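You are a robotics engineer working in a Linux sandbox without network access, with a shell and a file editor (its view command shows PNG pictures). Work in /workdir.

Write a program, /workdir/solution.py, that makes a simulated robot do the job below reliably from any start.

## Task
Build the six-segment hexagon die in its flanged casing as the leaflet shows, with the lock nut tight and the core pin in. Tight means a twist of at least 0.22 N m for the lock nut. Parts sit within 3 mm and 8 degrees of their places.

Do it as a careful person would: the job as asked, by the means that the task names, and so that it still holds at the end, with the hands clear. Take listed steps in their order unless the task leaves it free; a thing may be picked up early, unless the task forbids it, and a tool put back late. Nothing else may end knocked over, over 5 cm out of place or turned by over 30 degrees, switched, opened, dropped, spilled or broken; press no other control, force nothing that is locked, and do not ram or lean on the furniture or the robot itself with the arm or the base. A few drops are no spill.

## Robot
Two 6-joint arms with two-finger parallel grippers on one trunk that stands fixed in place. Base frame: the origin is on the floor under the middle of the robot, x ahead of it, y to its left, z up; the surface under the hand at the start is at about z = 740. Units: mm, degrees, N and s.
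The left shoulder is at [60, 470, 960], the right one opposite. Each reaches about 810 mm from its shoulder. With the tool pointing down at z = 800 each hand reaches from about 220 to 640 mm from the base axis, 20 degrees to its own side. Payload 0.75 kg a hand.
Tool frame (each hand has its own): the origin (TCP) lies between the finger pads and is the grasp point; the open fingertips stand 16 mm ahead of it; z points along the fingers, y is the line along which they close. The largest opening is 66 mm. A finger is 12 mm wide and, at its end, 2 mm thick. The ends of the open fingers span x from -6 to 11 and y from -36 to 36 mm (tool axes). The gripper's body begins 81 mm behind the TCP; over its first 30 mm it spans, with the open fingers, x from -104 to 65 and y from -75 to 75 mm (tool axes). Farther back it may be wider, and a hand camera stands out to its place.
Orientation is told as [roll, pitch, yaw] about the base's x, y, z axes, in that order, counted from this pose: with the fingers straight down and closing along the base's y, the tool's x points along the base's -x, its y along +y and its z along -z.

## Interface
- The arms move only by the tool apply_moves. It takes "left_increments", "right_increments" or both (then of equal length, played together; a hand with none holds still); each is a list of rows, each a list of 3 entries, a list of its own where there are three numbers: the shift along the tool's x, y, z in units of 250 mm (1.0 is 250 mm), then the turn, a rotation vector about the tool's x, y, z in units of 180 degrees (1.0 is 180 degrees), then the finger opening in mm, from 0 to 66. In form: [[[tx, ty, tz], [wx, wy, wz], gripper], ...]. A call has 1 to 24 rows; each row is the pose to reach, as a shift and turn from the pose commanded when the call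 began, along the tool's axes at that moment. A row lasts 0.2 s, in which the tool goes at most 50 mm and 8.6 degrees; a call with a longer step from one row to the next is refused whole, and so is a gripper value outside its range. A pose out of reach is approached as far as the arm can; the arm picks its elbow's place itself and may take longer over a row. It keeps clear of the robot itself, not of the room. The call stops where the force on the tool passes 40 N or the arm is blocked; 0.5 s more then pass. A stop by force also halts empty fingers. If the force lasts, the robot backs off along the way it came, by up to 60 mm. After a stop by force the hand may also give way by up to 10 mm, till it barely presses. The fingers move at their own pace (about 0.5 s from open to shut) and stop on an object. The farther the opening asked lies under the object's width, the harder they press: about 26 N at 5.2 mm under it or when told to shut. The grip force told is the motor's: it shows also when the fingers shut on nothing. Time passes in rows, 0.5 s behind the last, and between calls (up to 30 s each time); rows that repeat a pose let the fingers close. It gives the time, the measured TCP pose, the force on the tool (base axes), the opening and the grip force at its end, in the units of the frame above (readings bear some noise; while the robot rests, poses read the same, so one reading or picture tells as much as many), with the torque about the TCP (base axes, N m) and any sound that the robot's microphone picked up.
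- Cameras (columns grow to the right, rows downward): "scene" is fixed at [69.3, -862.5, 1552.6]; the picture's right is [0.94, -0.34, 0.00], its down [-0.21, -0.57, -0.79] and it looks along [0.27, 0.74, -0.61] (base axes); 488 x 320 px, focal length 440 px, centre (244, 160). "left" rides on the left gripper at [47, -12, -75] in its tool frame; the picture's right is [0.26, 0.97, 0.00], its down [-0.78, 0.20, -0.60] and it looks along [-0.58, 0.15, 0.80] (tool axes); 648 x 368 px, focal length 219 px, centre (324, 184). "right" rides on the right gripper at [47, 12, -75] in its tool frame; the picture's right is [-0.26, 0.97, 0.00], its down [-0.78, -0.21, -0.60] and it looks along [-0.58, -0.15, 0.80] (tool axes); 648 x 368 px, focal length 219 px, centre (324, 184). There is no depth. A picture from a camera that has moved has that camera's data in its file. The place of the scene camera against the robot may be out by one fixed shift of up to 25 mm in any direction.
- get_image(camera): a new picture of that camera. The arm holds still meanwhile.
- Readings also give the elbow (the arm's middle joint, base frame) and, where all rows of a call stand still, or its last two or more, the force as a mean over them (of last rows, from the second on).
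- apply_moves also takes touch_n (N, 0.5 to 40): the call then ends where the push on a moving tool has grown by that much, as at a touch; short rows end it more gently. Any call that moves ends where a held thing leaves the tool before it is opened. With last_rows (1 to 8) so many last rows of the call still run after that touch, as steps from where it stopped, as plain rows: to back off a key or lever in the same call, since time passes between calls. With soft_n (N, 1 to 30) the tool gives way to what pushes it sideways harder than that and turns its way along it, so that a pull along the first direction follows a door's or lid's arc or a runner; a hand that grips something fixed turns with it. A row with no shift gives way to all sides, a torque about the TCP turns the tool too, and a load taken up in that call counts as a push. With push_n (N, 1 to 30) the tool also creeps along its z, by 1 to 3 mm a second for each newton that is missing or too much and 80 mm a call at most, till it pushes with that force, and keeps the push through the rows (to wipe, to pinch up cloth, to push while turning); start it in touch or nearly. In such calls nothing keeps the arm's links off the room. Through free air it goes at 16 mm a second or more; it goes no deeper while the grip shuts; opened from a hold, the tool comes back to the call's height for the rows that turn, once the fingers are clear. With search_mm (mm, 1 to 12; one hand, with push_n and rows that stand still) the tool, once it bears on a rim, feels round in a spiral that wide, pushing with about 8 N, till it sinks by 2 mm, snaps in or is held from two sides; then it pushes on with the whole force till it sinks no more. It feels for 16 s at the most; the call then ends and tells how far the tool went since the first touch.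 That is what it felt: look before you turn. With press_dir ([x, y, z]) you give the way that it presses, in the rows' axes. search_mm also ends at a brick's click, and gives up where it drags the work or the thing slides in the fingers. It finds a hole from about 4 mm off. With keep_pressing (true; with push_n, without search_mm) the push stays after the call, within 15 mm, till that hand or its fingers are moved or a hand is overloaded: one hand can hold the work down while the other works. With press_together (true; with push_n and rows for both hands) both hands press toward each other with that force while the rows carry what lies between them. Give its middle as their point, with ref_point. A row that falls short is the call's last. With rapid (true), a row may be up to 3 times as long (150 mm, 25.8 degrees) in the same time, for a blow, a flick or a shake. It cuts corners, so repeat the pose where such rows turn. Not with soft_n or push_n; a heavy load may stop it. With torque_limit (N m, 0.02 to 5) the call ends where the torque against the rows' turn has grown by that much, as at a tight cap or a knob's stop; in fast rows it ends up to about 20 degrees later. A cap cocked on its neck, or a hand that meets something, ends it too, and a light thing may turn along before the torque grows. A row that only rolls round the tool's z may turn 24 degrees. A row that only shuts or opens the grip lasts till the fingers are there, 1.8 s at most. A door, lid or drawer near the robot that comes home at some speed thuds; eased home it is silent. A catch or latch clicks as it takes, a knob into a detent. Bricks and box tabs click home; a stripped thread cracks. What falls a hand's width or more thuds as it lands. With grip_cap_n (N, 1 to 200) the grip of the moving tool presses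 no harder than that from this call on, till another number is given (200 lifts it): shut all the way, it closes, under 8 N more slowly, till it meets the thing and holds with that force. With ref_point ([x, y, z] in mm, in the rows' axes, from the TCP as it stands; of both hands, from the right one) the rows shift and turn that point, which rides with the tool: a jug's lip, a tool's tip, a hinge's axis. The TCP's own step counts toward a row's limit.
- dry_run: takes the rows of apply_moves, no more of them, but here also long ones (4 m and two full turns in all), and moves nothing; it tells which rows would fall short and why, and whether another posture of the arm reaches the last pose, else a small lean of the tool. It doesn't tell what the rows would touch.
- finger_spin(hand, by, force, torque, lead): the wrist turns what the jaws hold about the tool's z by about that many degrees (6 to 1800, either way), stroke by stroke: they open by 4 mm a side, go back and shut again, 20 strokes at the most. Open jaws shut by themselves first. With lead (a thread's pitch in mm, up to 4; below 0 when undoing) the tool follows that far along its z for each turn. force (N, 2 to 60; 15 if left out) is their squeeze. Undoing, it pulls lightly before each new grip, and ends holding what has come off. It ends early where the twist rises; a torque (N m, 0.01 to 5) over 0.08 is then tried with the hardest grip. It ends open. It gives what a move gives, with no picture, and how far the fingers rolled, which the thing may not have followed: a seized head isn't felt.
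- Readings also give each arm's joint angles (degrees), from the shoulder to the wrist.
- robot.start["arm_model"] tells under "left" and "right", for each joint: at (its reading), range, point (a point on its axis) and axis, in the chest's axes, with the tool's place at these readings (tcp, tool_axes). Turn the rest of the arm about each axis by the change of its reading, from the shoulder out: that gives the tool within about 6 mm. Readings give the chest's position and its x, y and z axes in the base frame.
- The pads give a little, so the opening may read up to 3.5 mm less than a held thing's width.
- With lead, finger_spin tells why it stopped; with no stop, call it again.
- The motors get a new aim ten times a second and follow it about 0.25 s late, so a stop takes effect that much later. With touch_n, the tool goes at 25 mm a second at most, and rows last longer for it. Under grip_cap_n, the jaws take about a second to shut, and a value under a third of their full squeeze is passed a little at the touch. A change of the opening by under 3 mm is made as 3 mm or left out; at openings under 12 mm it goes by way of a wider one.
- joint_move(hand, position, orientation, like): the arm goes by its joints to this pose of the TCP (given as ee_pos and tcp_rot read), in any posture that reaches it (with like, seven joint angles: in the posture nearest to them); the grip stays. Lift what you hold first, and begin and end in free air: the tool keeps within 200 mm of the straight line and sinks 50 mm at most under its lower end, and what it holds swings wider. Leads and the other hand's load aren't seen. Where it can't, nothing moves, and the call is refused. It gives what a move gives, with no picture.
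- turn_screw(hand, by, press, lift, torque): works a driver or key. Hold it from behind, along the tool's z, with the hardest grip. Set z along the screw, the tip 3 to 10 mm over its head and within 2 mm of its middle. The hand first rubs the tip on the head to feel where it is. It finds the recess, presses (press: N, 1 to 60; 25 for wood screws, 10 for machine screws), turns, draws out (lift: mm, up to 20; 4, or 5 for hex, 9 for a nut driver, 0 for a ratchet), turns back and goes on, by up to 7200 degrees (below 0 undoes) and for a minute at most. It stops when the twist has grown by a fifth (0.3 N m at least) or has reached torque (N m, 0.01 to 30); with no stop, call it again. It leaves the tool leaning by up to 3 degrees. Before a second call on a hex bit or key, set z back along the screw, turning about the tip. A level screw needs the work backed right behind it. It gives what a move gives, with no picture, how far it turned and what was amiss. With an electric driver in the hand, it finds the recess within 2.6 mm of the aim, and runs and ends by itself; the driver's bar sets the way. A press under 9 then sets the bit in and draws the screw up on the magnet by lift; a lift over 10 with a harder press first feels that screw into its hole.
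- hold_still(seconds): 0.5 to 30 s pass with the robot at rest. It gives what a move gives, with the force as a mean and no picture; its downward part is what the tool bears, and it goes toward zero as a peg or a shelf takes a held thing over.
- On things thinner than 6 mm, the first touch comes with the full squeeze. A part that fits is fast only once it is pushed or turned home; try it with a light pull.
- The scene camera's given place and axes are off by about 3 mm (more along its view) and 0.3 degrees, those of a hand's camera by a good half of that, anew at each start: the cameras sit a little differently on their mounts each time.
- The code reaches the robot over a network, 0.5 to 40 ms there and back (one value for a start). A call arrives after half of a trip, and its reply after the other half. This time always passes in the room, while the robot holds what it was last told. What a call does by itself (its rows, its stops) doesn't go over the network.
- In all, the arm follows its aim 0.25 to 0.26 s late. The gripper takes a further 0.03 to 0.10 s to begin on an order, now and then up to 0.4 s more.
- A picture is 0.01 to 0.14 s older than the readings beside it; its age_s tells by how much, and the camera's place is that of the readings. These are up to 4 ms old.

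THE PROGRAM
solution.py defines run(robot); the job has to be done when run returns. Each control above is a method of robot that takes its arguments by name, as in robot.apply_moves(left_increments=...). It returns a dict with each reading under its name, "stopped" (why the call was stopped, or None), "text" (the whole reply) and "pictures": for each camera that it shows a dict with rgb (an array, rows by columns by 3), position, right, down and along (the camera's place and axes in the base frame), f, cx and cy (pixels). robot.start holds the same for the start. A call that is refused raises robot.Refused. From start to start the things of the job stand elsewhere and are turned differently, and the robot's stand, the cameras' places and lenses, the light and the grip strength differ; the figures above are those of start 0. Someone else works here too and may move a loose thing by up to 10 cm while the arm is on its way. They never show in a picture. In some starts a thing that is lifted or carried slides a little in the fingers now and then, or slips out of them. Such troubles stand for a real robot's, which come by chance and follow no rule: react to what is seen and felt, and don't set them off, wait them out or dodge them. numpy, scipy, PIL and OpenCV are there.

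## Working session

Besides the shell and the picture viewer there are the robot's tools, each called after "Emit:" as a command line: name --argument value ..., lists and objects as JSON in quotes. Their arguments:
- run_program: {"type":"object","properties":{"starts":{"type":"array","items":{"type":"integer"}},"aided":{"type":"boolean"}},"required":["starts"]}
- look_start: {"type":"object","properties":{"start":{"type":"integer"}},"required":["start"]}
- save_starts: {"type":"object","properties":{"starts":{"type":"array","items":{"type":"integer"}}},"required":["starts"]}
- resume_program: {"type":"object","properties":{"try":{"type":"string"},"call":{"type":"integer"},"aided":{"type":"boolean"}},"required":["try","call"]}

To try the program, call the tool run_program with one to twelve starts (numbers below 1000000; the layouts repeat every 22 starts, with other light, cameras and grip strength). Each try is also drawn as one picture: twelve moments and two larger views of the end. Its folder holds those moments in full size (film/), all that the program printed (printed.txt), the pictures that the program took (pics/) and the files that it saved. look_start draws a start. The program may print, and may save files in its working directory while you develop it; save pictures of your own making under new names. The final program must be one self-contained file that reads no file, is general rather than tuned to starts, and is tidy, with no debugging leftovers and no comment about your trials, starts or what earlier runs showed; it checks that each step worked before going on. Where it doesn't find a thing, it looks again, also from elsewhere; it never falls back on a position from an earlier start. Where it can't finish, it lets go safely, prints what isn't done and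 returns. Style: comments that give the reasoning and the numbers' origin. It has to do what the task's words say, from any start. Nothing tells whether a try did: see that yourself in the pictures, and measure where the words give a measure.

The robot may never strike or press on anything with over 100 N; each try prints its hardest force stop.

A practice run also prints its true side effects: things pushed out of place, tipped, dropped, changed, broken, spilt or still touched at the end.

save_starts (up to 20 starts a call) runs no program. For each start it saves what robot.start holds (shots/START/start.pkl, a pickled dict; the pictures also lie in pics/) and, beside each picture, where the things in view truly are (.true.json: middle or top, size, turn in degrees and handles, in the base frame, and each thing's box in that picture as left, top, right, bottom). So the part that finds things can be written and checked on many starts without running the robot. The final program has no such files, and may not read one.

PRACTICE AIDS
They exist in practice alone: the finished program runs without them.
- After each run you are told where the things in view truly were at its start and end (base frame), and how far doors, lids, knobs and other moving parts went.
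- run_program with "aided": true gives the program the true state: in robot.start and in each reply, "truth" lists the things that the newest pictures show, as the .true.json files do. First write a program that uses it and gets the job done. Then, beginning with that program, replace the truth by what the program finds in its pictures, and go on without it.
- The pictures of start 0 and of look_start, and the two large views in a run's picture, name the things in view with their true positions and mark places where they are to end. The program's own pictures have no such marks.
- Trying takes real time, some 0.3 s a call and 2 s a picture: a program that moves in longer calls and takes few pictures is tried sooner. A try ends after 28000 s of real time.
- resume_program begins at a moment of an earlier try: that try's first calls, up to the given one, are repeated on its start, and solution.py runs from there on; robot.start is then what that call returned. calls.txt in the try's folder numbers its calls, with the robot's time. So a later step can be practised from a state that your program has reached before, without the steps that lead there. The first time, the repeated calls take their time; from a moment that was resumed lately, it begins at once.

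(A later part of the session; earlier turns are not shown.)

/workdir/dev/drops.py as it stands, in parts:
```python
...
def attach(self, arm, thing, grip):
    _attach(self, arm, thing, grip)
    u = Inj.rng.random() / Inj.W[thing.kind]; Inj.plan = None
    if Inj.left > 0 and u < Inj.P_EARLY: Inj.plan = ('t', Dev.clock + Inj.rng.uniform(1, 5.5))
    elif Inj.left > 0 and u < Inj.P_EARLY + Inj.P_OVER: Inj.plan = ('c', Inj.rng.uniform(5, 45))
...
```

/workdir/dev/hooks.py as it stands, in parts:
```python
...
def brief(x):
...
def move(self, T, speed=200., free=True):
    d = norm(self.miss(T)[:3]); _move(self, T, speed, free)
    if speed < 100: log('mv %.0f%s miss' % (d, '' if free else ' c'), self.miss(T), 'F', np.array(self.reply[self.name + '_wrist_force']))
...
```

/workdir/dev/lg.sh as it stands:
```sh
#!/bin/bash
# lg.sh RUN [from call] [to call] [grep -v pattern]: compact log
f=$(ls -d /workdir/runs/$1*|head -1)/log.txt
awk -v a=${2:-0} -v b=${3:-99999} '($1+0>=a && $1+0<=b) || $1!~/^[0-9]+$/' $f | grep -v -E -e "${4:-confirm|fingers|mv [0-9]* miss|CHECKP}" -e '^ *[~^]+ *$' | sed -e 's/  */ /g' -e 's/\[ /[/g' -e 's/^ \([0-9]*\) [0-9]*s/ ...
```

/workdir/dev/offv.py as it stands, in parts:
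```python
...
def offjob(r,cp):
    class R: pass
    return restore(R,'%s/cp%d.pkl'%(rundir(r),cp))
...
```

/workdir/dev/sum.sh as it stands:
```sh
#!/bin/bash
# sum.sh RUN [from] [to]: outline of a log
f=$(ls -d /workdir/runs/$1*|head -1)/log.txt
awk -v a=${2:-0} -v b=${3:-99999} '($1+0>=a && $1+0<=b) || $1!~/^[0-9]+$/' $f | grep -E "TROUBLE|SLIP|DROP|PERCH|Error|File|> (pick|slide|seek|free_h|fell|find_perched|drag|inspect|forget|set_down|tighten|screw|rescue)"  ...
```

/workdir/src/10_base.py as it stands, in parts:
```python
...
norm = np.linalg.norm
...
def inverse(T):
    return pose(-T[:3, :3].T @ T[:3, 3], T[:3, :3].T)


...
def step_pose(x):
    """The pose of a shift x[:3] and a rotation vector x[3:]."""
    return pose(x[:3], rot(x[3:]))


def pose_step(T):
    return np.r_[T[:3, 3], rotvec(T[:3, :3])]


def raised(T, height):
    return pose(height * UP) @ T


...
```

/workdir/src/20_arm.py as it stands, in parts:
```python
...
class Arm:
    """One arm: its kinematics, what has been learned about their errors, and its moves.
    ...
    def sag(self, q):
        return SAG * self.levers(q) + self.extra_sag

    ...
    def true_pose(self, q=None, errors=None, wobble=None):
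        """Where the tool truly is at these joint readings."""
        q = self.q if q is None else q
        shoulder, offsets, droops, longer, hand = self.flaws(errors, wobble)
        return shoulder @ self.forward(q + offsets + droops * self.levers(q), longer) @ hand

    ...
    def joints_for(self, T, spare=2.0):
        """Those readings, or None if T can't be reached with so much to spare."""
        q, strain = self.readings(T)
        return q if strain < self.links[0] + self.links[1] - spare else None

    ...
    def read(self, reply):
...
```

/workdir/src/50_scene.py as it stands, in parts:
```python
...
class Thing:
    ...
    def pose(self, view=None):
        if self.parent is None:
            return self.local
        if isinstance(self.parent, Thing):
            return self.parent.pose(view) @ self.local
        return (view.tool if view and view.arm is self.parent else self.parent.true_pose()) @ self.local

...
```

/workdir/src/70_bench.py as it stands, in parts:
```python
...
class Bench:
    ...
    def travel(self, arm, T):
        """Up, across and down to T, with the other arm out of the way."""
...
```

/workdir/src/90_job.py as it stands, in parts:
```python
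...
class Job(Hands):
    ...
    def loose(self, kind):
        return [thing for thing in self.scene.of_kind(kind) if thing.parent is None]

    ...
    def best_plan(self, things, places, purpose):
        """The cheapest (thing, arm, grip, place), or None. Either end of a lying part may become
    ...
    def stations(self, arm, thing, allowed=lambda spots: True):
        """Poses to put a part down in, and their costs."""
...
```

```bash
cd /workdir; dev/sum.sh 031_start62 | tail -22 | head -14; dev/sum.sh 031_start63 | tail -30 | head -18; echo; dev/sum.sh 031_start70 | sed -n '1,40p'
```

```text
466 TROUBLE the left arm's move was refused (row 4 steps farther than a row can; nothing moved)
466 > free_hand left
468 > set_down left [348 184 740] y40
470 TROUBLE the left arm's move was refused (row 4 steps farther than a row can; nothing moved)
470 > free_hand left
472 > set_down left [348 184 740] y40
474 TROUBLE the left arm's move was refused (row 4 steps farther than a row can; nothing moved)
474 > free_hand left
476 > set_down left [348 184 740] y40
478 TROUBLE the left arm's move was refused (row 4 steps farther than a row can; nothing moved)
478 > free_hand left
480 > set_down left [348 184 740] y40
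482 TROUBLE the left arm's move was refused (row 4 steps farther than a row can; nothing moved)
482 > free_hand left
526 > pick right segment@[398 -32 746] ( 90 w 27)
539 > set_down right [370 -107 749] y-23
551 > pick right segment@[362 -114 746] ( 90 w 21)
563 > set_down right [343 -115 749] y-3
574 > pick right segment@[337 -126 746] ( 90 w 21)
584 > set_down right [382 -107 749] y-23
595 > pick right segment@[372 -114 746] ( 45 w 21)
607 > set_down right [348 -104 740] y-100
610 TROUBLE the right arm's move was refused (row 7 steps farther than a row can; nothing moved)
610 > free_hand right
612 > set_down right [372 -116 740] y-60
614 TROUBLE the right arm's move was refused (row 5 steps farther than a row can; nothing moved)
614 > free_hand right
616 > set_down right [372 -116 740] y-60
618 TROUBLE the right arm's move was refused (row 6 steps farther than a row can; nothing moved)
618 > free_hand right
620 > set_down right [372 -116 740] y-60
622 TROUBLE the right arm's move was refused (row 6 steps farther than a row can; nothing moved)

58 > pick left ejector@[341 4 759] ( 0 w 13)
90 > pick left segment@[491 271 754] ( 0 w 12)
105 DROP segment@[491 270 816] casing [407 97 757] open 0.0
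106 TROUBLE the left arm's move ended early (dropped)
106 > forget segment@[491 270 816]
108 > seek segment [491 270 740]
118 > inspect (v27,v28,v29) segment@[490 270 754]
118 > pick left segment@[490 270 754] ( 0 w 12)
150 > pick left segment@[553 138 754] ( 10 w 12)
183 > slide left casing@[407 97 757] ( 0 w 50) [320 0 740] y22
200 > pick right segment@[469 -86 754] ( 5 w 12)
235 > pick right segment@[461 -6 753] ( 15 w 18)
251 > set_down right [408 -68 740] y0
261 > pick right segment@[408 -69 754] ( 0 w 12)
292 > pick right segment@[496 -39 753] ( 15 w 18)
302 > set_down right [432 -92 740] y-120
312 > pick right segment@[432 -90 754] ( 0 w 12)
347 > pick left segment@[524 24 753] ( 25 w 18)
362 > set_down left [444 100 740] y-100
372 > pick left segment@[447 96 754] ( 0 w 12)
403 > pick left ring@[419 276 748] ( 0 w 49)
420 DROP ring@[319 2 814] casing [320 0 757] open 0.0
421 TROUBLE the left arm's move ended early (dropped)
421 > forget ring@[320 1 814]
423 > seek ring [320 1 740]
433 > inspect (v78,v79,v80) ring@[346 95 748]
433 > pick left ring@[346 95 748] ( 0 w 49)
459 > pick right nut@[306 -91 754] ( 0 w 58)
480 DROP nut@[327 -6 825] casing [321 -0 757] open 0.0
481 TROUBLE the right arm's move ended early (dropped)
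481 > forget nut@[327 -7 825]
483 > seek nut [327 -7 740]
493 > inspect (v90,v91,v92) nut@[364 -51 755]
493 > pick right nut@[363 -51 755] ( 0 w 58)
507 DROP nut@[354 -63 824] casing [321 -0 757] open 0.0
508 TROUBLE the right arm's move ended early (dropped)
508 > forget nut@[354 -63 824]
510 > seek nut [354 -63 740]
520 > inspect (v95,v96,v97) nut@[356 -66 755]
520 > pick right nut@[356 -66 755] ( 0 w 58)
```

```bash
cd /workdir && dev/lg.sh 031_start70 372 460 'confirm|fingers|mv [0-9]* |CHECKP|held|TROUBLE' | cut -c1-120 | grep -E "feel|adj|DROP|let_go|shows" | head -30; python3 dev/ov.py 031_start70 1.5 200,20,460,260 73p 79p 84p 85p
```

```text
372 adj v69 tool [-0.1 0.1 -0.1 0.0 -0.1 -0.0] seg 0.41 d4.4
375 adj v70 tool [-0.2 -0.2 0.3 0.0 -0.0 0.0] seg 0.50 d2.1
377 adj v71 tool [-0.0 0.0 0.3 0.0 0.0 0.0] seg 0.53 d0.2
387 adj v72 tool [0.0 0.0 0.0 0.0 0.0 0.0] seg* 0.57 d0.6
390 adj v73 tool [-0.5 0.4 0.7 -0.0 0.2 0.0] seg* 0.41 d0.0 cas 0.66 d1.1
392 adj v74 tool [-0.0 0.2 0.5 0.0 0.1 0.0] seg* 0.43 d0.0 cas 0.64 d0.1
395 > let_go left 5
397 > feel left [6.4 11.2 22.0] y60
401 < feel 0.64 
408 adj v75 tool [-0.0 -0.1 0.9 -0.0 0.0 0.0] rin 0.70 d0.7
410 adj v76 tool [0.1 -0.0 0.9 -0.1 0.1 0.0] rin 0.63 d0.4
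418 adj v77 tool [0.0 0.0 0.0 0.0 0.0 0.0] rin* 0.65 d1.3
420 DROP ring@[319.9 2.4 814.3] casing [320.7 0.6 757.2] open 0.0
433 adj v80 tool [-1.0 0.9 0.6 0.0 -0.0 0.1] 
433 adj v80 tool [0.0 0.0 0.0 0.0 0.0 0.0] 
437 adj v81 tool [-1.3 -0.1 -0.1 -0.0 0.3 0.1] cas 0.51 d0.3 rin 0.69 d0.6
439 adj v82 tool [-1.0 -0.1 0.5 -0.0 0.1 -0.0] cas 0.50 d0.1 rin 0.60 d0.5
448 adj v83 tool [0.0 0.0 0.0 0.0 0.0 0.0] rin* 0.63 d0.8
451 adj v84 tool [-0.5 -0.0 0.2 -0.1 -0.1 -0.0] cas 0.68 d0.1 rin* 0.52 d0.0
453 adj v85 tool [-0.5 0.1 0.3 -0.1 -0.1 -0.0] nut 0.49 d0.0 cas 0.67 d0.4 rin* 0.52 d0.0
455 > let_go left 12
457 > shows_in_seat left ring@[321.1 -0.2 782.3] 0.28
459 adj v86 tool [-0.3 -0.0 0.6 -0.1 -0.1 -0.0] nut 0.54 d0.0 cas 0.75 d0.4
459 < shows_in_seat True 
```

View /workdir/v/a.png

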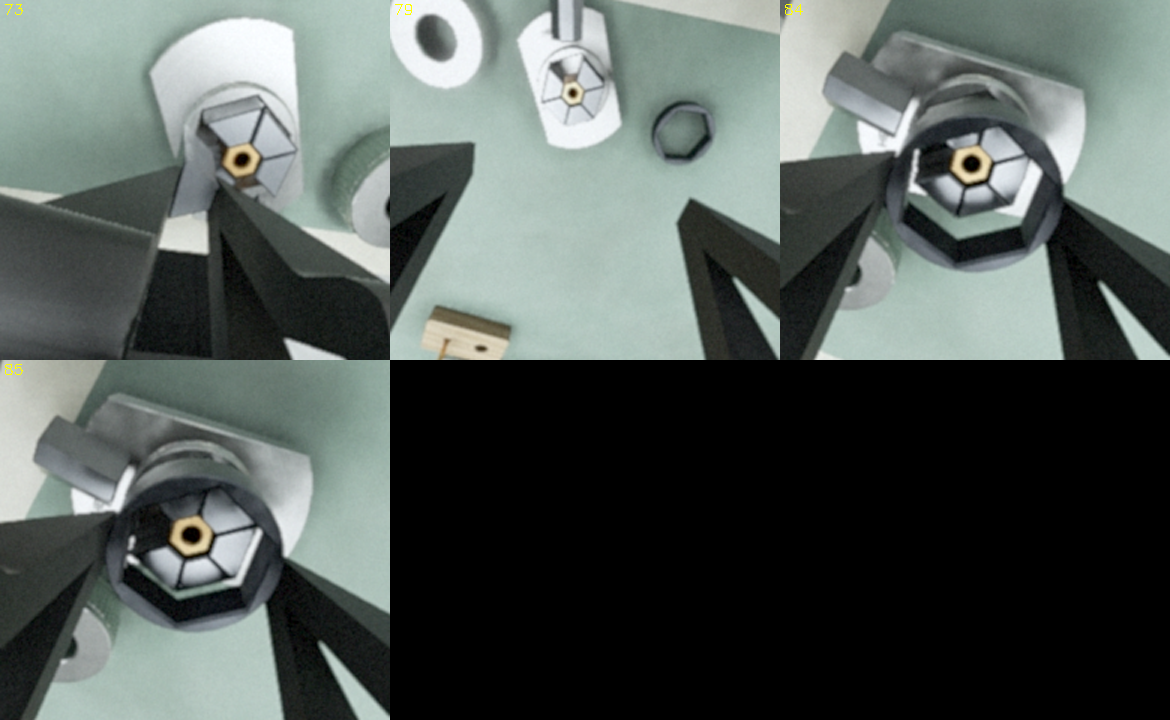

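```bash
cd /workdir && dev/lg.sh 031_start63 595 614 'confirm|fingers|CHECKP|truth|adj|TROUBLE' | cut -c1-140; dev/lg.sh 031_start62 425 468 'confirm|fingers|CHECKP|truth|adj|held|mv' | cut -c1-140 | uniq; cat > dev/mock.py <<'EOF'
# an ideal arm for offline tests of motion
exec(open('/workdir/dev/offv.py').read())
def mock(job,verbose=True):
    def send(self,aims,_send=Arm.send):
        def play(rows,**o):
            last=np.eye(4)
            for i,r in enumerate(rows):
                T=step_pose(np.r_[np.array(r[0])*250,np.array(r[1])*180]); s=pose_step(inverse(last)@T); last=T
                if norm(s[:3])>50 or norm(s[3:])>8.6: print('REFUSED row',i+1,norm(s[:3]),norm(s[3:]))
            return dict(stopped=None,text='')
        self.play=play; A=np.array(aims)
        if verbose: print('  send',len(aims),'to',self.true_pose(A[-1]+self.sag(A[-1]))[:3,3],'q',A[-1],'min q4 %.0f'%A[:,4].min(),'max step',np.abs(np.diff(np.r_[[self.aim],A],axis=0)).max(0))
        _send(self,aims); self.q=self.aim+self.sag(self.aim)
    Arm.send=send
def goto(arm,T): arm.q=arm.joints_for(T); arm.aim=arm.q-arm.sag(arm.q)
EOF
cat > dev/t63.py <<'EOF'
exec(open('/workdir/dev/mock.py').read())
job=offjob('031_start63',595); mock(job); t=job.loose('segment')[0]
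_,arm,grip,place=job.best_plan([t], {arm: job.stations(arm, t) for arm in job.arms}, "carry")
T=t.pose()@grip.tool; goto(arm,T); print(brief(grip),T[:3,2],arm.q,'->',(place@grip.tool)[:3,2],arm.joints_for(place@grip.tool)); arm.grip=0; job.attach(arm,t,grip); arm.move(raised(T,28),50)
_c=job.clearance; job.clearance=lambda *a:(lambda g:(g<=12 and print('clear',round(g,1),a[0][:3,3],a[0][:3,2]),g)[1])(_c(*a))
job.travel(arm,raised(place,15)@grip.tool)
EOF
OMP_NUM_THREADS=1 python3 dev/t63.py | cut -c1-200
```

```text
595 < shift True 
595 < build True 
595 > build segment
595 > shift (segment@[372.5 -114.8 746.0])
595 > pick right segment@[372.5 -114.8 746.0] grip(lean 45 w 21)
602 mv 17 miss [1.4 1.1 1.3 0.2 -0.1 0.2] F [0.1 0.8 0.6]
604 mv 7 miss [0.5 0.6 0.6 0.0 -0.3 0.3] F [0.2 -1.2 -0.3]
605 mv 13 c miss [0.0 0.5 0.0 0.0 -0.2 0.2] F [-0.2 -0.2 -0.4]
607 mv 27 miss [-1.1 0.2 -1.0 -0.2 0.0 0.3] F [0.0 0.3 -1.6]
607 > set_down right [348.0 -104.0 740.0] y-100
610 > free_hand right
611 mv 0 c miss [-0.0 0.5 0.2 -0.0 -0.3 0.4] F [-0.1 0.9 -1.2]
612 held [-10.8 -0.1 16.0 68.4 -0.0 -166.4] open 19.7
612 > set_down right [372.0 -116.0 740.0] y-60
614 > free_hand right
434 > set_down left [359.5 174.4 772.0] y140
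446 < shift True 
446 > shift (nut@[346.2 182.1 769.0])
446 > pick left nut@[346.2 182.1 769.0] grip(lean 50 w 58)
464 > set_down left [372.0 184.0 740.0] y40
466 TROUBLE the left arm's move was refused (row 4 steps farther than a row can; nothing moved)
466 > free_hand left
468 > set_down left [348.0 184.0 740.0] y40
grip(lean 45 w 21) [ 0.5  0.4 -0.7] [  53.1   33.3  124.7 -158.3   25.5  165.6] -> [ 0.1  0.7 -0.7] [  39.8   33.4  122.0  111.4   31.0   30.2]
  send 7 to [ 363.6 -122.3  787.8] q [  53.0   27.1  125.4 -153.7   21.6  160.5] min q4 21 max step [ 0.0  1.5  0.4  1.3  1.1  1.3]
 595    0s  mv 28 miss [ 0.1  0.2  0.2  0.0 -0.0  0.0] F [ 0.6  1.0 -0.6]
  send 5 to [ 363.6 -122.4  810.0] q [  53.0   23.1  125.6 -148.1   18.4  154.6] min q4 18 max step [ 0.0  2.8  0.5  2.6  1.7  3.2]
  send 18 to [ 345.4 -117.9  814.8] q [  39.7   23.6  122.8   97.9   28.7   45.5] min q4 14 max step [   1.0    1.5    0.7  349.1    2.2    7.9]
REFUSED row 7 86.82676524233406 114.11633510111692
REFUSED row 8 82.25075081405132 114.1125957746927
REFUSED row 9 84.88569533932288 114.11166754974413
  send 6 to [ 345.3 -117.9  780.3] q [  39.7   29.7  122.3  107.8   30.1   34.3] min q4 29 max step [ 0.0  2.9  0.3  4.7  0.7  5.3]
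```

```bash
cd /workdir && dev/sum.sh 031_start60 560 900 | head -30; echo; dev/sum.sh 031_start61 520 | head -20; echo; dev/sum.sh 031_start64 380 | head -14;  dev/sum.sh 031_start66 480 680| head -24; dev/sum.sh 031_start67 380 | head -14; dev/sum.sh 031_start68 540 | head -24
```

```text
570 > set_down left [421 126 746] y140
581 > pick left pin@[396 147 744] ( 87 w 12)
590 > set_down left [433 102 746] y140
601 > pick left pin@[408 123 744] ( 87 w 12)
612 > set_down left [421 126 746] y140
623 > pick left pin@[396 146 744] ( 87 w 12)
632 > set_down left [433 102 746] y140
643 > pick left pin@[410 121 744] ( 87 w 12)
652 > set_down left [421 126 746] y140
654 DROP pin@[396 147 763] casing [429 284 757] open 0.0
655 TROUBLE the left arm's move ended early (dropped)
655 > forget pin@[397 147 763]
657 > seek pin [397 147 740]
667 > inspect (v120,v121,v122) pin@[398 145 744]
676 > pick left pin@[397 144 744] ( 87 w 12)
687 > set_down left [445 102 746] y140
698 > pick left pin@[421 122 744] ( 87 w 12)
708 > set_down left [421 114 746] y140
713 DROP pin@[394 135 755] casing [429 284 757] open 0.0
714 TROUBLE the left arm's move ended early (dropped)
714 > forget pin@[394 135 755]
716 > seek pin [394 135 740]
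724 > inspect (v133,v134,v135) pin@[398 137 744]
733 > pick left pin@[397 136 744] ( 87 w 12)
744 > set_down left [445 102 746] y140
754 > pick left pin@[421 122 744] ( 87 w 12)
765 > set_down left [421 114 746] y140
767 DROP pin@[404 130 765] casing [429 283 757] open 0.0
768 TROUBLE the left arm's move ended early (dropped)
768 > forget pin@[404 130 765]

542 > tighten left nut@[541 226 780]
553 > pick left pin@[450 -109 779] ( 40 w 12)
566 DROP pin@[450 -107 810] casing [545 225 757] open 0.0
567 TROUBLE the left arm's move ended early (dropped)
567 > forget pin@[450 -107 810]
569 > seek pin [450 -107 740]
581 > inspect (v101,v102,v103) pin@[451 -109 779]
581 > pick left pin@[450 -108 779] ( 40 w 12)
601 DROP pin@[537 216 845] casing [546 223 757] open 0.0
602 TROUBLE the left arm's move ended early (dropped)
602 > forget pin@[537 217 844]
604 > seek pin [537 217 740]
614 > inspect (v107,v108,v109) pin@[573 170 744]
623 > drag pin@[574 171 744] 
623 TROUBLE no way to take hold of the pin
623 > drag pin@[574 171 744] 
623 TROUBLE no way to take hold of the pin
623 > drag pin@[574 171 744] 
623 TROUBLE no way to take hold of the pin
623 > drag pin@[574 171 744] 

385 > inspect (v73,v74,v75) segment@[234 -21 746]
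385 > inspect (v73,v74,v75) segment@[290 -6 746]
385 > inspect (v73,v74,v75) segment@[210 5 754]
385 > inspect (v73,v74,v75) segment@[399 25 754]
394 > inspect (v73,v74,v75) segment@[376 41 746]
394 > inspect (v73,v74,v75) segment@[234 18 746]
394 > inspect (v73,v74,v75) segment@[210 -2 746]
394 > inspect (v73,v74,v75) segment@[295 -19 754]
394 > inspect (v73,v74,v75) segment@[229 15 754]
394 > inspect (v73,v74,v75) segment@[270 -60 754]
394 > inspect (v73,v74,v75) segment@[234 34 746]
394 > inspect (v73,v74,v75) segment@[234 52 746]
394 > inspect (v73,v74,v75) segment@[251 48 746]
394 > inspect (v73,v74,v75) segment@[417 96 746]
495 DROP nut@[309 -18 823] casing [304 -11 757] open 0.0
496 TROUBLE the right arm's move ended early (dropped)
496 > forget nut@[309 -18 823]
498 > seek nut [309 -18 740]
508 > inspect (v96,v97,v98) nut@[198 -87 769]
516 > inspect (v96,v97,v98) nut@[348 -75 755]
525 > inspect (v96,v97,v98) nut@[245 -20 769]
525 > inspect (v96,v97,v98) nut@[279 -53 769]
525 > inspect (v96,v97,v98) nut@[199 -10 769]
525 > inspect (v96,v97,v98) nut@[335 -61 769]
525 > inspect (v96,v97,v98) nut@[245 -1 769]
525 > inspect (v96,v97,v98) nut@[200 -36 769]
525 > inspect (v96,v97,v98) nut@[257 -50 769]
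525 > fell_on nut [309 -18 740]
525 > find_perched nut casing@[304 -11 757] ([304 -11 772] y169)
539 PERCH nut on casing None [(352, -64, 766, 32, 24)] [(313, -8, 757, 169, 0)]
595 > inspect (v109,v110,v111) nut@[201 -110 769]
595 > inspect (v109,v110,v111) nut@[489 427 769]
595 > inspect (v109,v110,v111) nut@[245 -269 769]
595 > inspect (v109,v110,v111) nut@[490 404 769]
595 > inspect (v109,v110,v111) nut@[348 -71 755]
595 > inspect (v109,v110,v111) nut@[280 -269 769]
595 > inspect (v109,v110,v111) nut@[377 457 755]
595 > inspect (v109,v110,v111) nut@[370 -269 769]
385 > inspect (v71,v72,v73) ring@[288 -45 764]
385 > inspect (v71,v72,v73) ring@[226 -76 764]
385 > inspect (v71,v72,v73) ring@[227 -119 764]
385 > inspect (v71,v72,v73) ring@[227 -104 764]
385 > inspect (v71,v72,v73) ring@[227 -136 764]
385 > inspect (v71,v72,v73) ring@[226 -41 764]
385 > inspect (v71,v72,v73) ring@[308 -54 764]
385 > inspect (v71,v72,v73) ring@[197 -12 764]
393 > inspect (v71,v72,v73) ring@[197 -95 764]
393 > fell_on ring [303 -11 740]
393 > find_perched ring casing@[304 -10 757] ([304 -10 774] y156,[304 -10 774] y-144,[304 -10 774] y
407 PERCH ring on casing None [(252, -343, 764, 79, 90)] [(296, -10, 757, -24, 0)]
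464 > inspect (v81,v82,v83) ring@[405 503 748]
474 TROUBLE no way to take hold of the ring
546 DROP pin@[360 6 847] casing [337 8 757] open 0.0
547 TROUBLE the right arm's move ended early (dropped)
547 > forget pin@[360 4 846]
549 > seek pin [360 4 740]
559 > inspect (v98,v99,v100) pin@[410 11 744]
568 > pick left pin@[411 11 744] ( 107 w 12)
588 TROUBLE the fingers did not get round the pin
588 > pick left pin@[412 11 744] ( 107 w 12)
601 > set_down left [400 131 746] y120
611 > pick left pin@[386 155 744] ( 42 w 12)
627 TROUBLE the fingers did not get round the pin
627 > pick left pin@[388 152 744] ( 42 w 12)
```

```bash
cd /workdir && dev/sum.sh 031_start64 340 | grep -v inspect | head -14; dev/lg.sh 031_start67 464 474 | head -8;  dev/lg.sh 031_start68 568 628 'confirm|CHECKP|truth|held|adj' | cut -c1-120 | uniq | head -40; ls runs/031_start64/*.pkl | grep -v /v | tr '\n' ' ' | sed 's/runs.031_start64.//g'
```

```text
344 > pick left segment@[474 95 754] ( 0 w 12)
364 DROP segment@[332 -18 819] casing [333 0 757] open 0.0
365 TROUBLE the left arm's move ended early (dropped)
365 > forget segment@[332 -18 819]
367 > seek segment [332 -18 740]
394 > fell_on segment [332 -18 740]
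394 > find_perched segment casing@[333 -1 757] ([331 -13 762] y-99)
408 PERCH segment on casing None [(320, -5, 776, -160, 0), (344, 4, 776, 21, 0), (342, -9, 776, -40,
475 > drag segment@[443 432 746] 
475 TROUBLE no way to take hold of the segment
475 > drag segment@[443 432 746] 
475 TROUBLE no way to take hold of the segment
475 > drag segment@[443 432 746] 
475 TROUBLE no way to take hold of the segment
464 < survey (v81,v82,v83) 
464 > search ring (v81,v82,v83) [200.0 -440.0] [720.0 520.0]
464 adj v98 tool [-0.6 0.5 -0.4 0.2 0.2 -0.0] 
464 > inspect (v81,v82,v83) ring@[405.8 503.4 748.0]
474 adj v101 tool [0.1 -1.3 -7.3 -0.1 -1.2 -0.0] rin 0.42 d6.1
474 < search True 
474 > build ring
474 > shift (ring@[409.3 510.8 747.9])
568 < search True 
568 > build pin
568 > shift (pin@[411.5 11.4 744.8])
568 > pick left pin@[411.5 11.4 744.8] grip(lean 107 w 12)
575 fingers 24 -> 24.0 0.1
577 mv 18 miss [1.7 2.1 -0.9 0.2 -0.1 0.2] F [0.8 -0.9 -0.3]
579 mv 8 miss [1.0 -1.6 0.3 -0.0 -0.2 -0.1] F [-2.7 3.6 0.6]
580 mv 2 miss [0.5 -0.8 0.7 -0.1 -0.0 0.0] F [-0.9 3.3 0.3]
581 mv 13 c miss [2.7 1.5 -1.5 0.1 0.1 0.4] F [-1.9 4.7 1.0]
582 mv 3 miss [2.2 2.8 -1.4 0.2 0.0 0.1] F [-1.9 2.7 -0.3]
583 mv 4 miss [1.9 3.2 -1.4 0.1 0.1 0.3] F [0.0 -0.8 0.8]
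584 mv 4 miss [1.9 2.8 -1.4 0.2 0.1 0.2] F [-0.5 1.1 0.6]
585 mv 4 miss [1.8 3.0 -1.4 0.2 0.1 0.3] F [-0.3 -0.5 2.6]
586 mv 4 miss [1.8 3.0 -1.4 0.2 0.1 0.5] F [-1.3 -1.6 2.0]
587 fingers 24 -> 24.0 0.5
588 mv 36 c miss [1.1 0.0 4.0 0.1 0.0 0.3] F [2.5 -3.3 -0.8]
588 TROUBLE the fingers did not get round the pin
588 > build pin
588 > shift (pin@[412.1 11.9 744.8])
588 > pick left pin@[412.1 11.9 744.8] grip(lean 107 w 12)
593 fingers 24 -> 24.0 0.2
595 mv 21 miss [1.1 -0.3 0.7 0.2 -0.3 -0.1] F [-1.8 1.9 -0.9]
597 mv 4 miss [0.8 0.1 -0.2 -0.1 0.1 0.1] F [-1.0 2.8 1.1]
598 mv 14 c miss [-0.6 2.9 -1.7 0.5 0.3 0.3] F [2.0 -2.1 -0.2]
599 mv 3 miss [0.6 0.7 -0.1 0.0 -0.0 -0.0] F [-2.6 3.8 0.1]
600 fingers 0 -> 10.6 29.0
601 mv 28 c miss [0.2 -0.3 0.8 -0.0 0.0 0.1] F [-1.2 2.3 -0.4]
601 > set_down left [400.5 131.5 746.1] y120
606 mv 12 miss [-0.3 1.3 1.1 0.1 0.0 0.2] F [1.5 -0.9 -1.1]
607 mv 7 c miss [-0.4 0.0 -1.7 0.0 0.1 0.1] F [0.2 0.5 -0.6]
608 mv 0 c miss [0.2 0.2 -0.1 0.0 -0.1 -0.0] F [-0.1 -0.2 -1.2]
609 fingers 28 -> 27.5 0.0
610 mv 38 c miss [-1.6 -0.4 -3.7 0.3 0.5 -0.1] F [-1.2 0.1 0.7]
611 < shift True 
611 < build True 
611 > build pin
611 > pick left pin@[386.6 155.4 744.9] grip(lean 42 w 12)
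615 fingers 24 -> 23.7 0.0
617 mv 21 miss [1.8 0.1 1.5 -0.3 0.0 -0.0] F [0.2 -0.1 -0.1]
619 mv 5 miss [0.9 -0.9 1.0 -0.3 -0.1 0.2] F [-0.5 -0.7 0.5]
cp108.pkl cp130.pkl cp157.pkl cp188.pkl cp220.pkl cp253.pkl cp287.pkl cp307.pkl cp342.pkl cp475.pkl cp59.pkl perch108.pkl perch408.pkl survey.pkl 
```

```bash
cd /workdir && wc -l src/*.py && cat src/10_base.py src/20_arm.py
```

```text
   117 src/10_base.py
   232 src/20_arm.py
   127 src/30_shapes.py
   170 src/40_view.py
   280 src/50_scene.py
   175 src/55_search.py
    97 src/60_grips.py
   271 src/70_bench.py
   209 src/80_hands.py
   512 src/90_job.py
  2190 total
"""Builds the six-segment hexagon die: casing, ejector, segments, clamp ring, lock nut, core pin.

Units are mm and degrees; poses are 4 x 4 matrices, in the base frame unless said otherwise.
"""
import copy
import functools

import cv2
import numpy as np
from scipy.ndimage import maximum_filter, minimum_filter
from scipy.optimize import least_squares
from scipy.spatial import ConvexHull
from scipy.spatial.transform import Rotation

TABLE = 740.0                       # height of the bench, from the robot's description
UP = np.array([0.0, 0.0, 1.0])
DOWN = np.diag([-1.0, 1.0, -1.0])   # the tool's axes at roll = pitch = yaw = 0
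RAD = np.pi / 180
norm = np.linalg.norm


class Trouble(Exception):
    """A step did not work; the caller may try it again."""


# ---------------------------------------------------------------------------- geometry

def rot(vector):
    return Rotation.from_rotvec(np.asarray(vector, float) * RAD).as_matrix()


def rotvec(R):
    return Rotation.from_matrix(R).as_rotvec() / RAD


def about(axis, angle):
    """Turn about the x, y or z axis (0, 1, 2), for one angle or many."""
    c, s = np.cos(angle * RAD), np.sin(angle * RAD)
    i, j = (axis + 1) % 3, (axis + 2) % 3
    R = np.zeros(np.shape(angle) + (3, 3))
    R[..., axis, axis], R[..., i, i], R[..., i, j], R[..., j, i], R[..., j, j] = 1, c, -s, s, c
    return R


def pose(p=(0, 0, 0), R=None):
    T = np.eye(4)
    T[:3, 3] = p
    if R is not None:
        T[:3, :3] = R
    return T


def inverse(T):
    return pose(-T[:3, :3].T @ T[:3, 3], T[:3, :3].T)


def apply(T, points):
    return np.asarray(points, float) @ T[:3, :3].T + T[:3, 3]


def step_pose(x):
    """The pose of a shift x[:3] and a rotation vector x[3:]."""
    return pose(x[:3], rot(x[3:]))


def pose_step(T):
    return np.r_[T[:3, 3], rotvec(T[:3, :3])]


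def raised(T, height):
    return pose(height * UP) @ T


def spun(T, point, yaw):
    """T, turned about the upright through a point."""
    return pose(point, about(2, yaw)) @ pose(-point) @ T


def wrap(angle, period=360.0):
    return (angle + period / 2) % period - period / 2


def heading(vector):
    return np.arctan2(vector[..., 1], vector[..., 0]) / RAD


def off_line(points, a, b):
    """The level distance of points from the line between a and b; any of the three may be many."""
    p, line = (points - a)[..., :2], (b - a)[..., :2]
    share = np.clip((p * line).sum(-1) / ((line * line).sum(-1) + 1e-9), 0, 1)
    return norm(p - share[..., None] * line, axis=-1)


def grid(low, high, step):
    """Shifts over a level rectangle."""
    x, y = np.meshgrid(np.arange(low[0], high[0] + 1e-6, step), np.arange(low[1], high[1] + 1e-6, step), indexing="ij")
    return np.stack([x, y, 0 * x], -1)


def outline_of(points):
    return ConvexHull(points[:, :2]).equations


def inside(outline, points):
    """How far inside a convex outline these points lie, seen from above."""
    return -(points[..., :2] @ outline[:, :2].T + outline[:, 2]).max(-1)


def lies(T):
    return bool(abs(T[2, 2]) < .7)


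def tool_axes(yaw, lean=0.0):
    """Fingers down and turned by yaw; lean swings them about their closing line, ahead if positive."""
    return about(2, yaw) @ about(1, -lean) @ DOWN


# ---------------------------------------------------------------------------- the arms

LINK_TO_TOOL = np.array([[0.0, 0, 1], [0, 1, 0], [-1, 0, 0]])
UPPER_ARM_KINK = 11.31              # the elbow stands 60 mm ahead of the 300 mm upper arm
# How far the true arm may differ from its readings (one standard deviation): six joint offsets,
# the shoulder's shift and tilt, two link lengths, the droop of three joints per metre of lever,
# and the hand's shift and turn.
ARM_SPREAD = np.array([2, 2, 2, 4, 3, 2, 6, 6, 6, .4, .4, 2, 2, 1.5, 1.5, 1, 2, 2, 2, .3, .3, .3])
# Joint friction as a dead band, measured by rocking the joints: its half width, how far gravity
# shifts its middle per metre of lever, and the scatter of a joint's resting place.
SLACK = np.array([.3, .85, .25, .12, .12, .3])
SAG = np.array([0, 2.3, 2.2, 0, 0, 0])
SCATTER = np.array([.1, .15, .25, .12, .22, .12])


class Arm:
    """One arm: its kinematics, what has been learned about their errors, and its moves.

    Joint friction acts as a dead band: a joint comes to rest `slack` short of its aim, around
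    a `sag` that gravity sets. Every aim is corrected for both, and each free move refines them.
    """

    def __init__(self, robot, name):
        self.robot, self.name = robot, name
        self.side = 1 if name == "left" else -1
        model = robot.start["arm_model"][name]
        points = np.array(model["point"])
        self.shoulder = points[1] + robot.start["chest position"]
        self.links = (norm(points[3] - points[1]), norm(points[5] - points[3]),
                      norm(model["tcp"] - points[5]))
        self.limits = np.array(model["range"])[[0, 1, 3, 4, 5, 6]]
        self.errors, self.wobble = np.zeros(len(ARM_SPREAD)), np.zeros(6)
        self.slack, self.extra_sag = SLACK.copy(), np.zeros(6)
        self.doubt = np.array([np.diag([.1 + s / 7, k / 3]) ** 2 for s, k in zip(SAG, SLACK)])     # of those two
        self.grip, self.held = 66.0, None
        self.q = np.array(model["at"])[[0, 1, 3, 4, 5, 6]] * [-self.side, 1, 1, -self.side, 1, -self.side]
        self.read(robot.start)
        self.aim = self.q.copy()
        camera = robot.start["pictures"][name]
        self.mount = inverse(self.forward(self.q)) @ camera_pose(camera)

    # -- kinematics; the left arm's mirrored joints are counted like the right arm's

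    def forward(self, q, stretch=(0, 0)):
        upper, fore, hand = self.links
        a, b = (q[1] + UPPER_ARM_KINK) * RAD, (q[1] + q[2]) * RAD
        upper, fore = upper + stretch[0], fore + stretch[1]
        waist = about(2, q[0])
        wrist = waist @ [upper * np.sin(a) + fore * np.sin(b), 0, upper * np.cos(a) + fore * np.cos(b)]
        R = waist @ about(1, q[1] + q[2] - 90) @ about(0, q[3]) @ about(1, q[4]) @ about(0, q[5])
        return pose(self.shoulder + wrist + hand * R[:, 0], R @ LINK_TO_TOOL)

    def solve(self, T, stretch=(0, 0)):
        """Joint angles for a pose or many, elbow up; beyond reach the arm just points there."""
        upper, fore, hand = self.links + np.r_[stretch, 0]
        w = T[..., :3, 3] - hand * T[..., :3, 2] - self.shoulder
        bend = np.arccos(np.clip(((w * w).sum(-1) - upper ** 2 - fore ** 2) / (2 * upper * fore), -1, 1))
        a = np.arctan2(norm(w[..., :2], axis=-1), w[..., 2]) - np.arctan2(fore * np.sin(bend), upper + fore * np.cos(bend))
        R = about(1, 90 - (a + bend) / RAD) @ about(2, -heading(w)) @ T[..., :3, :3] @ LINK_TO_TOOL.T
        wrist = (np.arctan2(R[..., 1, 0], -R[..., 2, 0]), np.arccos(np.clip(R[..., 0, 0], -1, 1)),
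                 np.arctan2(R[..., 0, 1], R[..., 0, 2]))
        return np.stack([heading(w) * RAD, a, bend, *wrist], -1) / RAD + [0, -UPPER_ARM_KINK, UPPER_ARM_KINK, 0, 0, 0]

    def levers(self, q):
        """How far the tool stands out from the joints that bear it, in metres."""
        upper, fore, hand = np.sin(np.array([q[..., 1] + UPPER_ARM_KINK, q[..., 1] + q[..., 2], q[..., [1, 2, 4]].sum(-1)]) * RAD)
        a, b, c = upper * self.links[0], fore * self.links[1], hand * self.links[2]
        return np.stack([0 * a, a + b + c, b + c, 0 * a, c, 0 * a], -1) / 1000

    def sag(self, q):
        return SAG * self.levers(q) + self.extra_sag

    def flaws(self, errors=None, wobble=None):
        """The errors, as the shoulder's step, joint offsets, droops, longer links and the hand's step."""
        e = self.errors if errors is None else errors
        tilt = about(0, e[9]) @ about(1, e[10])
        hand = e[16:22] + (self.wobble if wobble is None else wobble)
        return (pose(self.shoulder + e[6:9] - tilt @ self.shoulder, tilt), e[:6], np.array([0, e[13], e[14], 0, e[15], 0]),
                e[11:13], pose(hand[:3], about(0, hand[3]) @ about(1, hand[4]) @ about(2, hand[5])))

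    def true_pose(self, q=None, errors=None, wobble=None):
        """Where the tool truly is at these joint readings."""
        q = self.q if q is None else q
        shoulder, offsets, droops, longer, hand = self.flaws(errors, wobble)
        return shoulder @ self.forward(q + offsets + droops * self.levers(q), longer) @ hand

    def readings(self, T):
        """The joint readings at which the tool truly is at T, and the strain: the distance from the
        shoulder to the wrist, which is infinite where the joints can't go."""
        shoulder, offsets, droops, longer, hand = self.flaws()
        q = bent = self.solve(inverse(shoulder) @ T @ inverse(hand), longer)
        for _ in range(3):
            q = bent - offsets - droops * self.levers(q)
        bend = np.maximum(np.minimum(q, bent)[..., 2] - UPPER_ARM_KINK, 0) * RAD
        strain = np.hypot(self.links[0] + self.links[1] * np.cos(bend), self.links[1] * np.sin(bend))
        inside = (q > self.limits[:, 0] + 5) & (q < self.limits[:, 1] - [5, 2, 5, 5, 5, 5])
        return q, np.where(inside.all(-1) & (q[..., 4] > 12), strain, np.inf)

    def joints_for(self, T, spare=2.0):
        """Those readings, or None if T can't be reached with so much to spare."""
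        q, strain = self.readings(T)
        return q if strain < self.links[0] + self.links[1] - spare else None

    # -- moves

    def read(self, reply):
        self.reply = reply
        R = Rotation.from_euler("xyz", reply[self.name + "_tcp_rot"], degrees=True).as_matrix() @ DOWN
        q = self.solve(pose(reply[self.name + "_ee_pos"], R))
        self.q = self.q + wrap(q - self.q)
        self.q[5] = -self.side * reply[self.name + "_joint angles"][6] + wrap(
            q[5] + self.side * reply[self.name + "_joint angles"][6])
        self.opening = reply[self.name + "_opening"]

    def resync(self):
        """Give the arm a known aim again, where it stands; needed after a call that changed the aim."""
        self.aim = self.q - self.sag(self.q)
        T = self.forward(self.aim)
        angles = Rotation.from_matrix(T[:3, :3] @ DOWN).as_euler("xyz", degrees=True)
        try:
            self.read(self.robot.joint_move(hand=self.name, position=T[:3, 3].tolist(), orientation=angles.tolist()))
        except self.robot.Refused:
            pass                    # The aim is then off by the dead band at most, which `sag` takes up.

    def play(self, rows, **options):
        try:
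            self.read(self.robot.apply_moves(**{self.name + "_increments": rows}, **options))
        except self.robot.Refused as refusal:
            self.resync()
            raise Trouble("the %s arm's move was refused (%s)" % (self.name, refusal))
        return self.reply

    def send(self, aims):
        """Play these joint aims, one to a row; a step too long for a row is split."""
        poses, last = [], self.aim
        for aim in aims:
            step = pose_step(inverse(self.forward(last)) @ self.forward(aim))
            n = int(max(norm(step[:3]) / 46, norm(step[3:]) / 8.2)) + 1
            poses += [self.forward(last + (aim - last) * (k + 1) / n) for k in range(n)]
            last = aim
        origin = self.forward(self.aim)
        for i in range(0, len(poses), 20):      # 20 rows turn by less than half a circle
            steps = [pose_step(inverse(origin) @ T) for T in poses[i:i + 20]]
            rows = [[(s[:3] / 250).tolist(), (s[3:] / 180).tolist(), float(self.grip)] for s in steps]
            reply = self.play(rows)
            origin = poses[i + len(rows) - 1]
            if reply["stopped"] or "short by" in reply["text"]:
                self.resync()
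                raise Trouble("the %s arm's move ended early (%s)" % (self.name, reply["stopped"] or "fell short"))
        self.aim = last

    def follow(self, path, free=True):
        """Lead the joints through these readings, each aim set beyond its dead band.

        The last aim lies in the middle of the band, so that the joints don't creep on. `free`
        says that the tool touches nothing, so that what is missing at the end is the joints' own doing.
        """
        start, last, way, aims = self.q, self.q, np.zeros(6), []
        for q in path:
            moving = np.abs(q - last) > .02
            way = np.where(moving, np.sign(q - last), way)
            last = np.where(moving, q, last)
            aims.append(last - self.sag(last) + way * self.slack)
        self.send(aims + [aims[-1], last - self.sag(last)])
        self.doubt[:, 0, 0] += (.02 + .03 * SAG) ** 2 * (.3 + norm((last - start)[:5]) / 5)
        for j in np.flatnonzero(free & (way != 0) & (np.abs(self.q - start) > .1)):
            h = np.array([1, -way[j]])      # a Kalman filter for the joint's sag and slack
            gain = self.doubt[j] @ h / (h @ self.doubt[j] @ h + SCATTER[j] ** 2)
            self.doubt[j] -= np.outer(gain, h @ self.doubt[j])
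            self.extra_sag[j] += gain[0] * (self.q - last)[j]
            self.slack[j] = np.clip(self.slack[j] + gain[1] * (self.q - last)[j], .03, 2)

    def line(self, start, goal, speed=200.0):
        """Joint readings, one to a row, for a straight move that eases out so that the joints don't coast."""
        A, B = self.forward(start), self.forward(goal)
        swing = np.arccos(np.clip(A[:3, 2] @ B[:3, 2], -1, 1)) / RAD
        roll = abs((goal - start) @ [-1, 0, 0, 0, 0, 1])
        rows = max(norm(B[:3, 3] - A[:3, 3]) / (.2 * speed), np.hypot(swing, roll) / 7.5)
        n = 3
        while True:
            pace = np.minimum(np.minimum(.5 * np.arange(1, n + 1), 12 / speed * np.arange(n, 0, -1) ** 2), 1)
            if pace.sum() >= rows:
                break
            n += 1
        path = []
        for f in np.cumsum(pace) / pace.sum():
            # The roll is led as a joint, so it never takes the way through its end stop.
            z = (1 - f) * A[:3, 2] + f * B[:3, 2]
            z /= norm(z)
            y = np.cross(z, [1, 0, 0]) if abs(z[0]) < .8 else np.cross(z, [0, 1, 0])
            y /= norm(y)
            q = self.solve(pose((1 - f) * A[:3, 3] + f * B[:3, 3], np.c_[np.cross(y, z), y, z]))
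            q[5] = (1 - f) * start[5] + f * goal[5]
            path.append(q)
        return path

    def move(self, T, speed=200.0, free=True):
        """Go straight to the true pose T."""
        goal = self.joints_for(T)
        if goal is None:
            raise Trouble("out of the %s arm's reach" % self.name)
        self.follow(self.line(self.q, goal, speed), free)

    def miss(self, T):
        """The shift and turn that lead from the tool's true pose to T."""
        now = self.true_pose()
        return np.r_[T[:3, 3] - now[:3, 3], rotvec(T[:3, :3] @ now[:3, :3].T)]

    def settle(self, T, within=1.0, tries=3, free=True):
        """Creep closer to T. Every move scatters by about a millimetre, so it may take a few."""
        for k in range(tries):
            miss, enough = self.miss(T), within * (1 + k / 5)
            if norm(miss[:2]) < enough and abs(miss[2]) < 1.3 * enough and norm(miss[3:]) < .6 + enough / 2:
                return
            self.move(T, 30, free)

    def fingers(self, opening):
        self.grip = opening
        self.send([self.aim] * 4)

    def roll(self, by, rate, **options):
        """Turns the wrist by `rate` degrees a row; still rows before that let a push build up.
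        Gives the torque against tightening at the end, or None after a stop. The aim is lost."""
        angles = np.sign(by) * np.clip((np.arange(round(abs(by) / rate) + 5) - 2) * rate, 0, abs(by))
        rows = [[[0, 0, 0], [0, 0, float(angle) / 180], float(self.grip)] for angle in angles]
        reply = self.play(rows, **options)
        return None if reply["stopped"] else reply[self.name + "_torque"][2]


def camera_pose(picture):
    axes = np.c_[picture["right"], picture["down"], picture["along"]]
    return pose(picture["position"], Rotation.from_matrix(axes).as_matrix())
```

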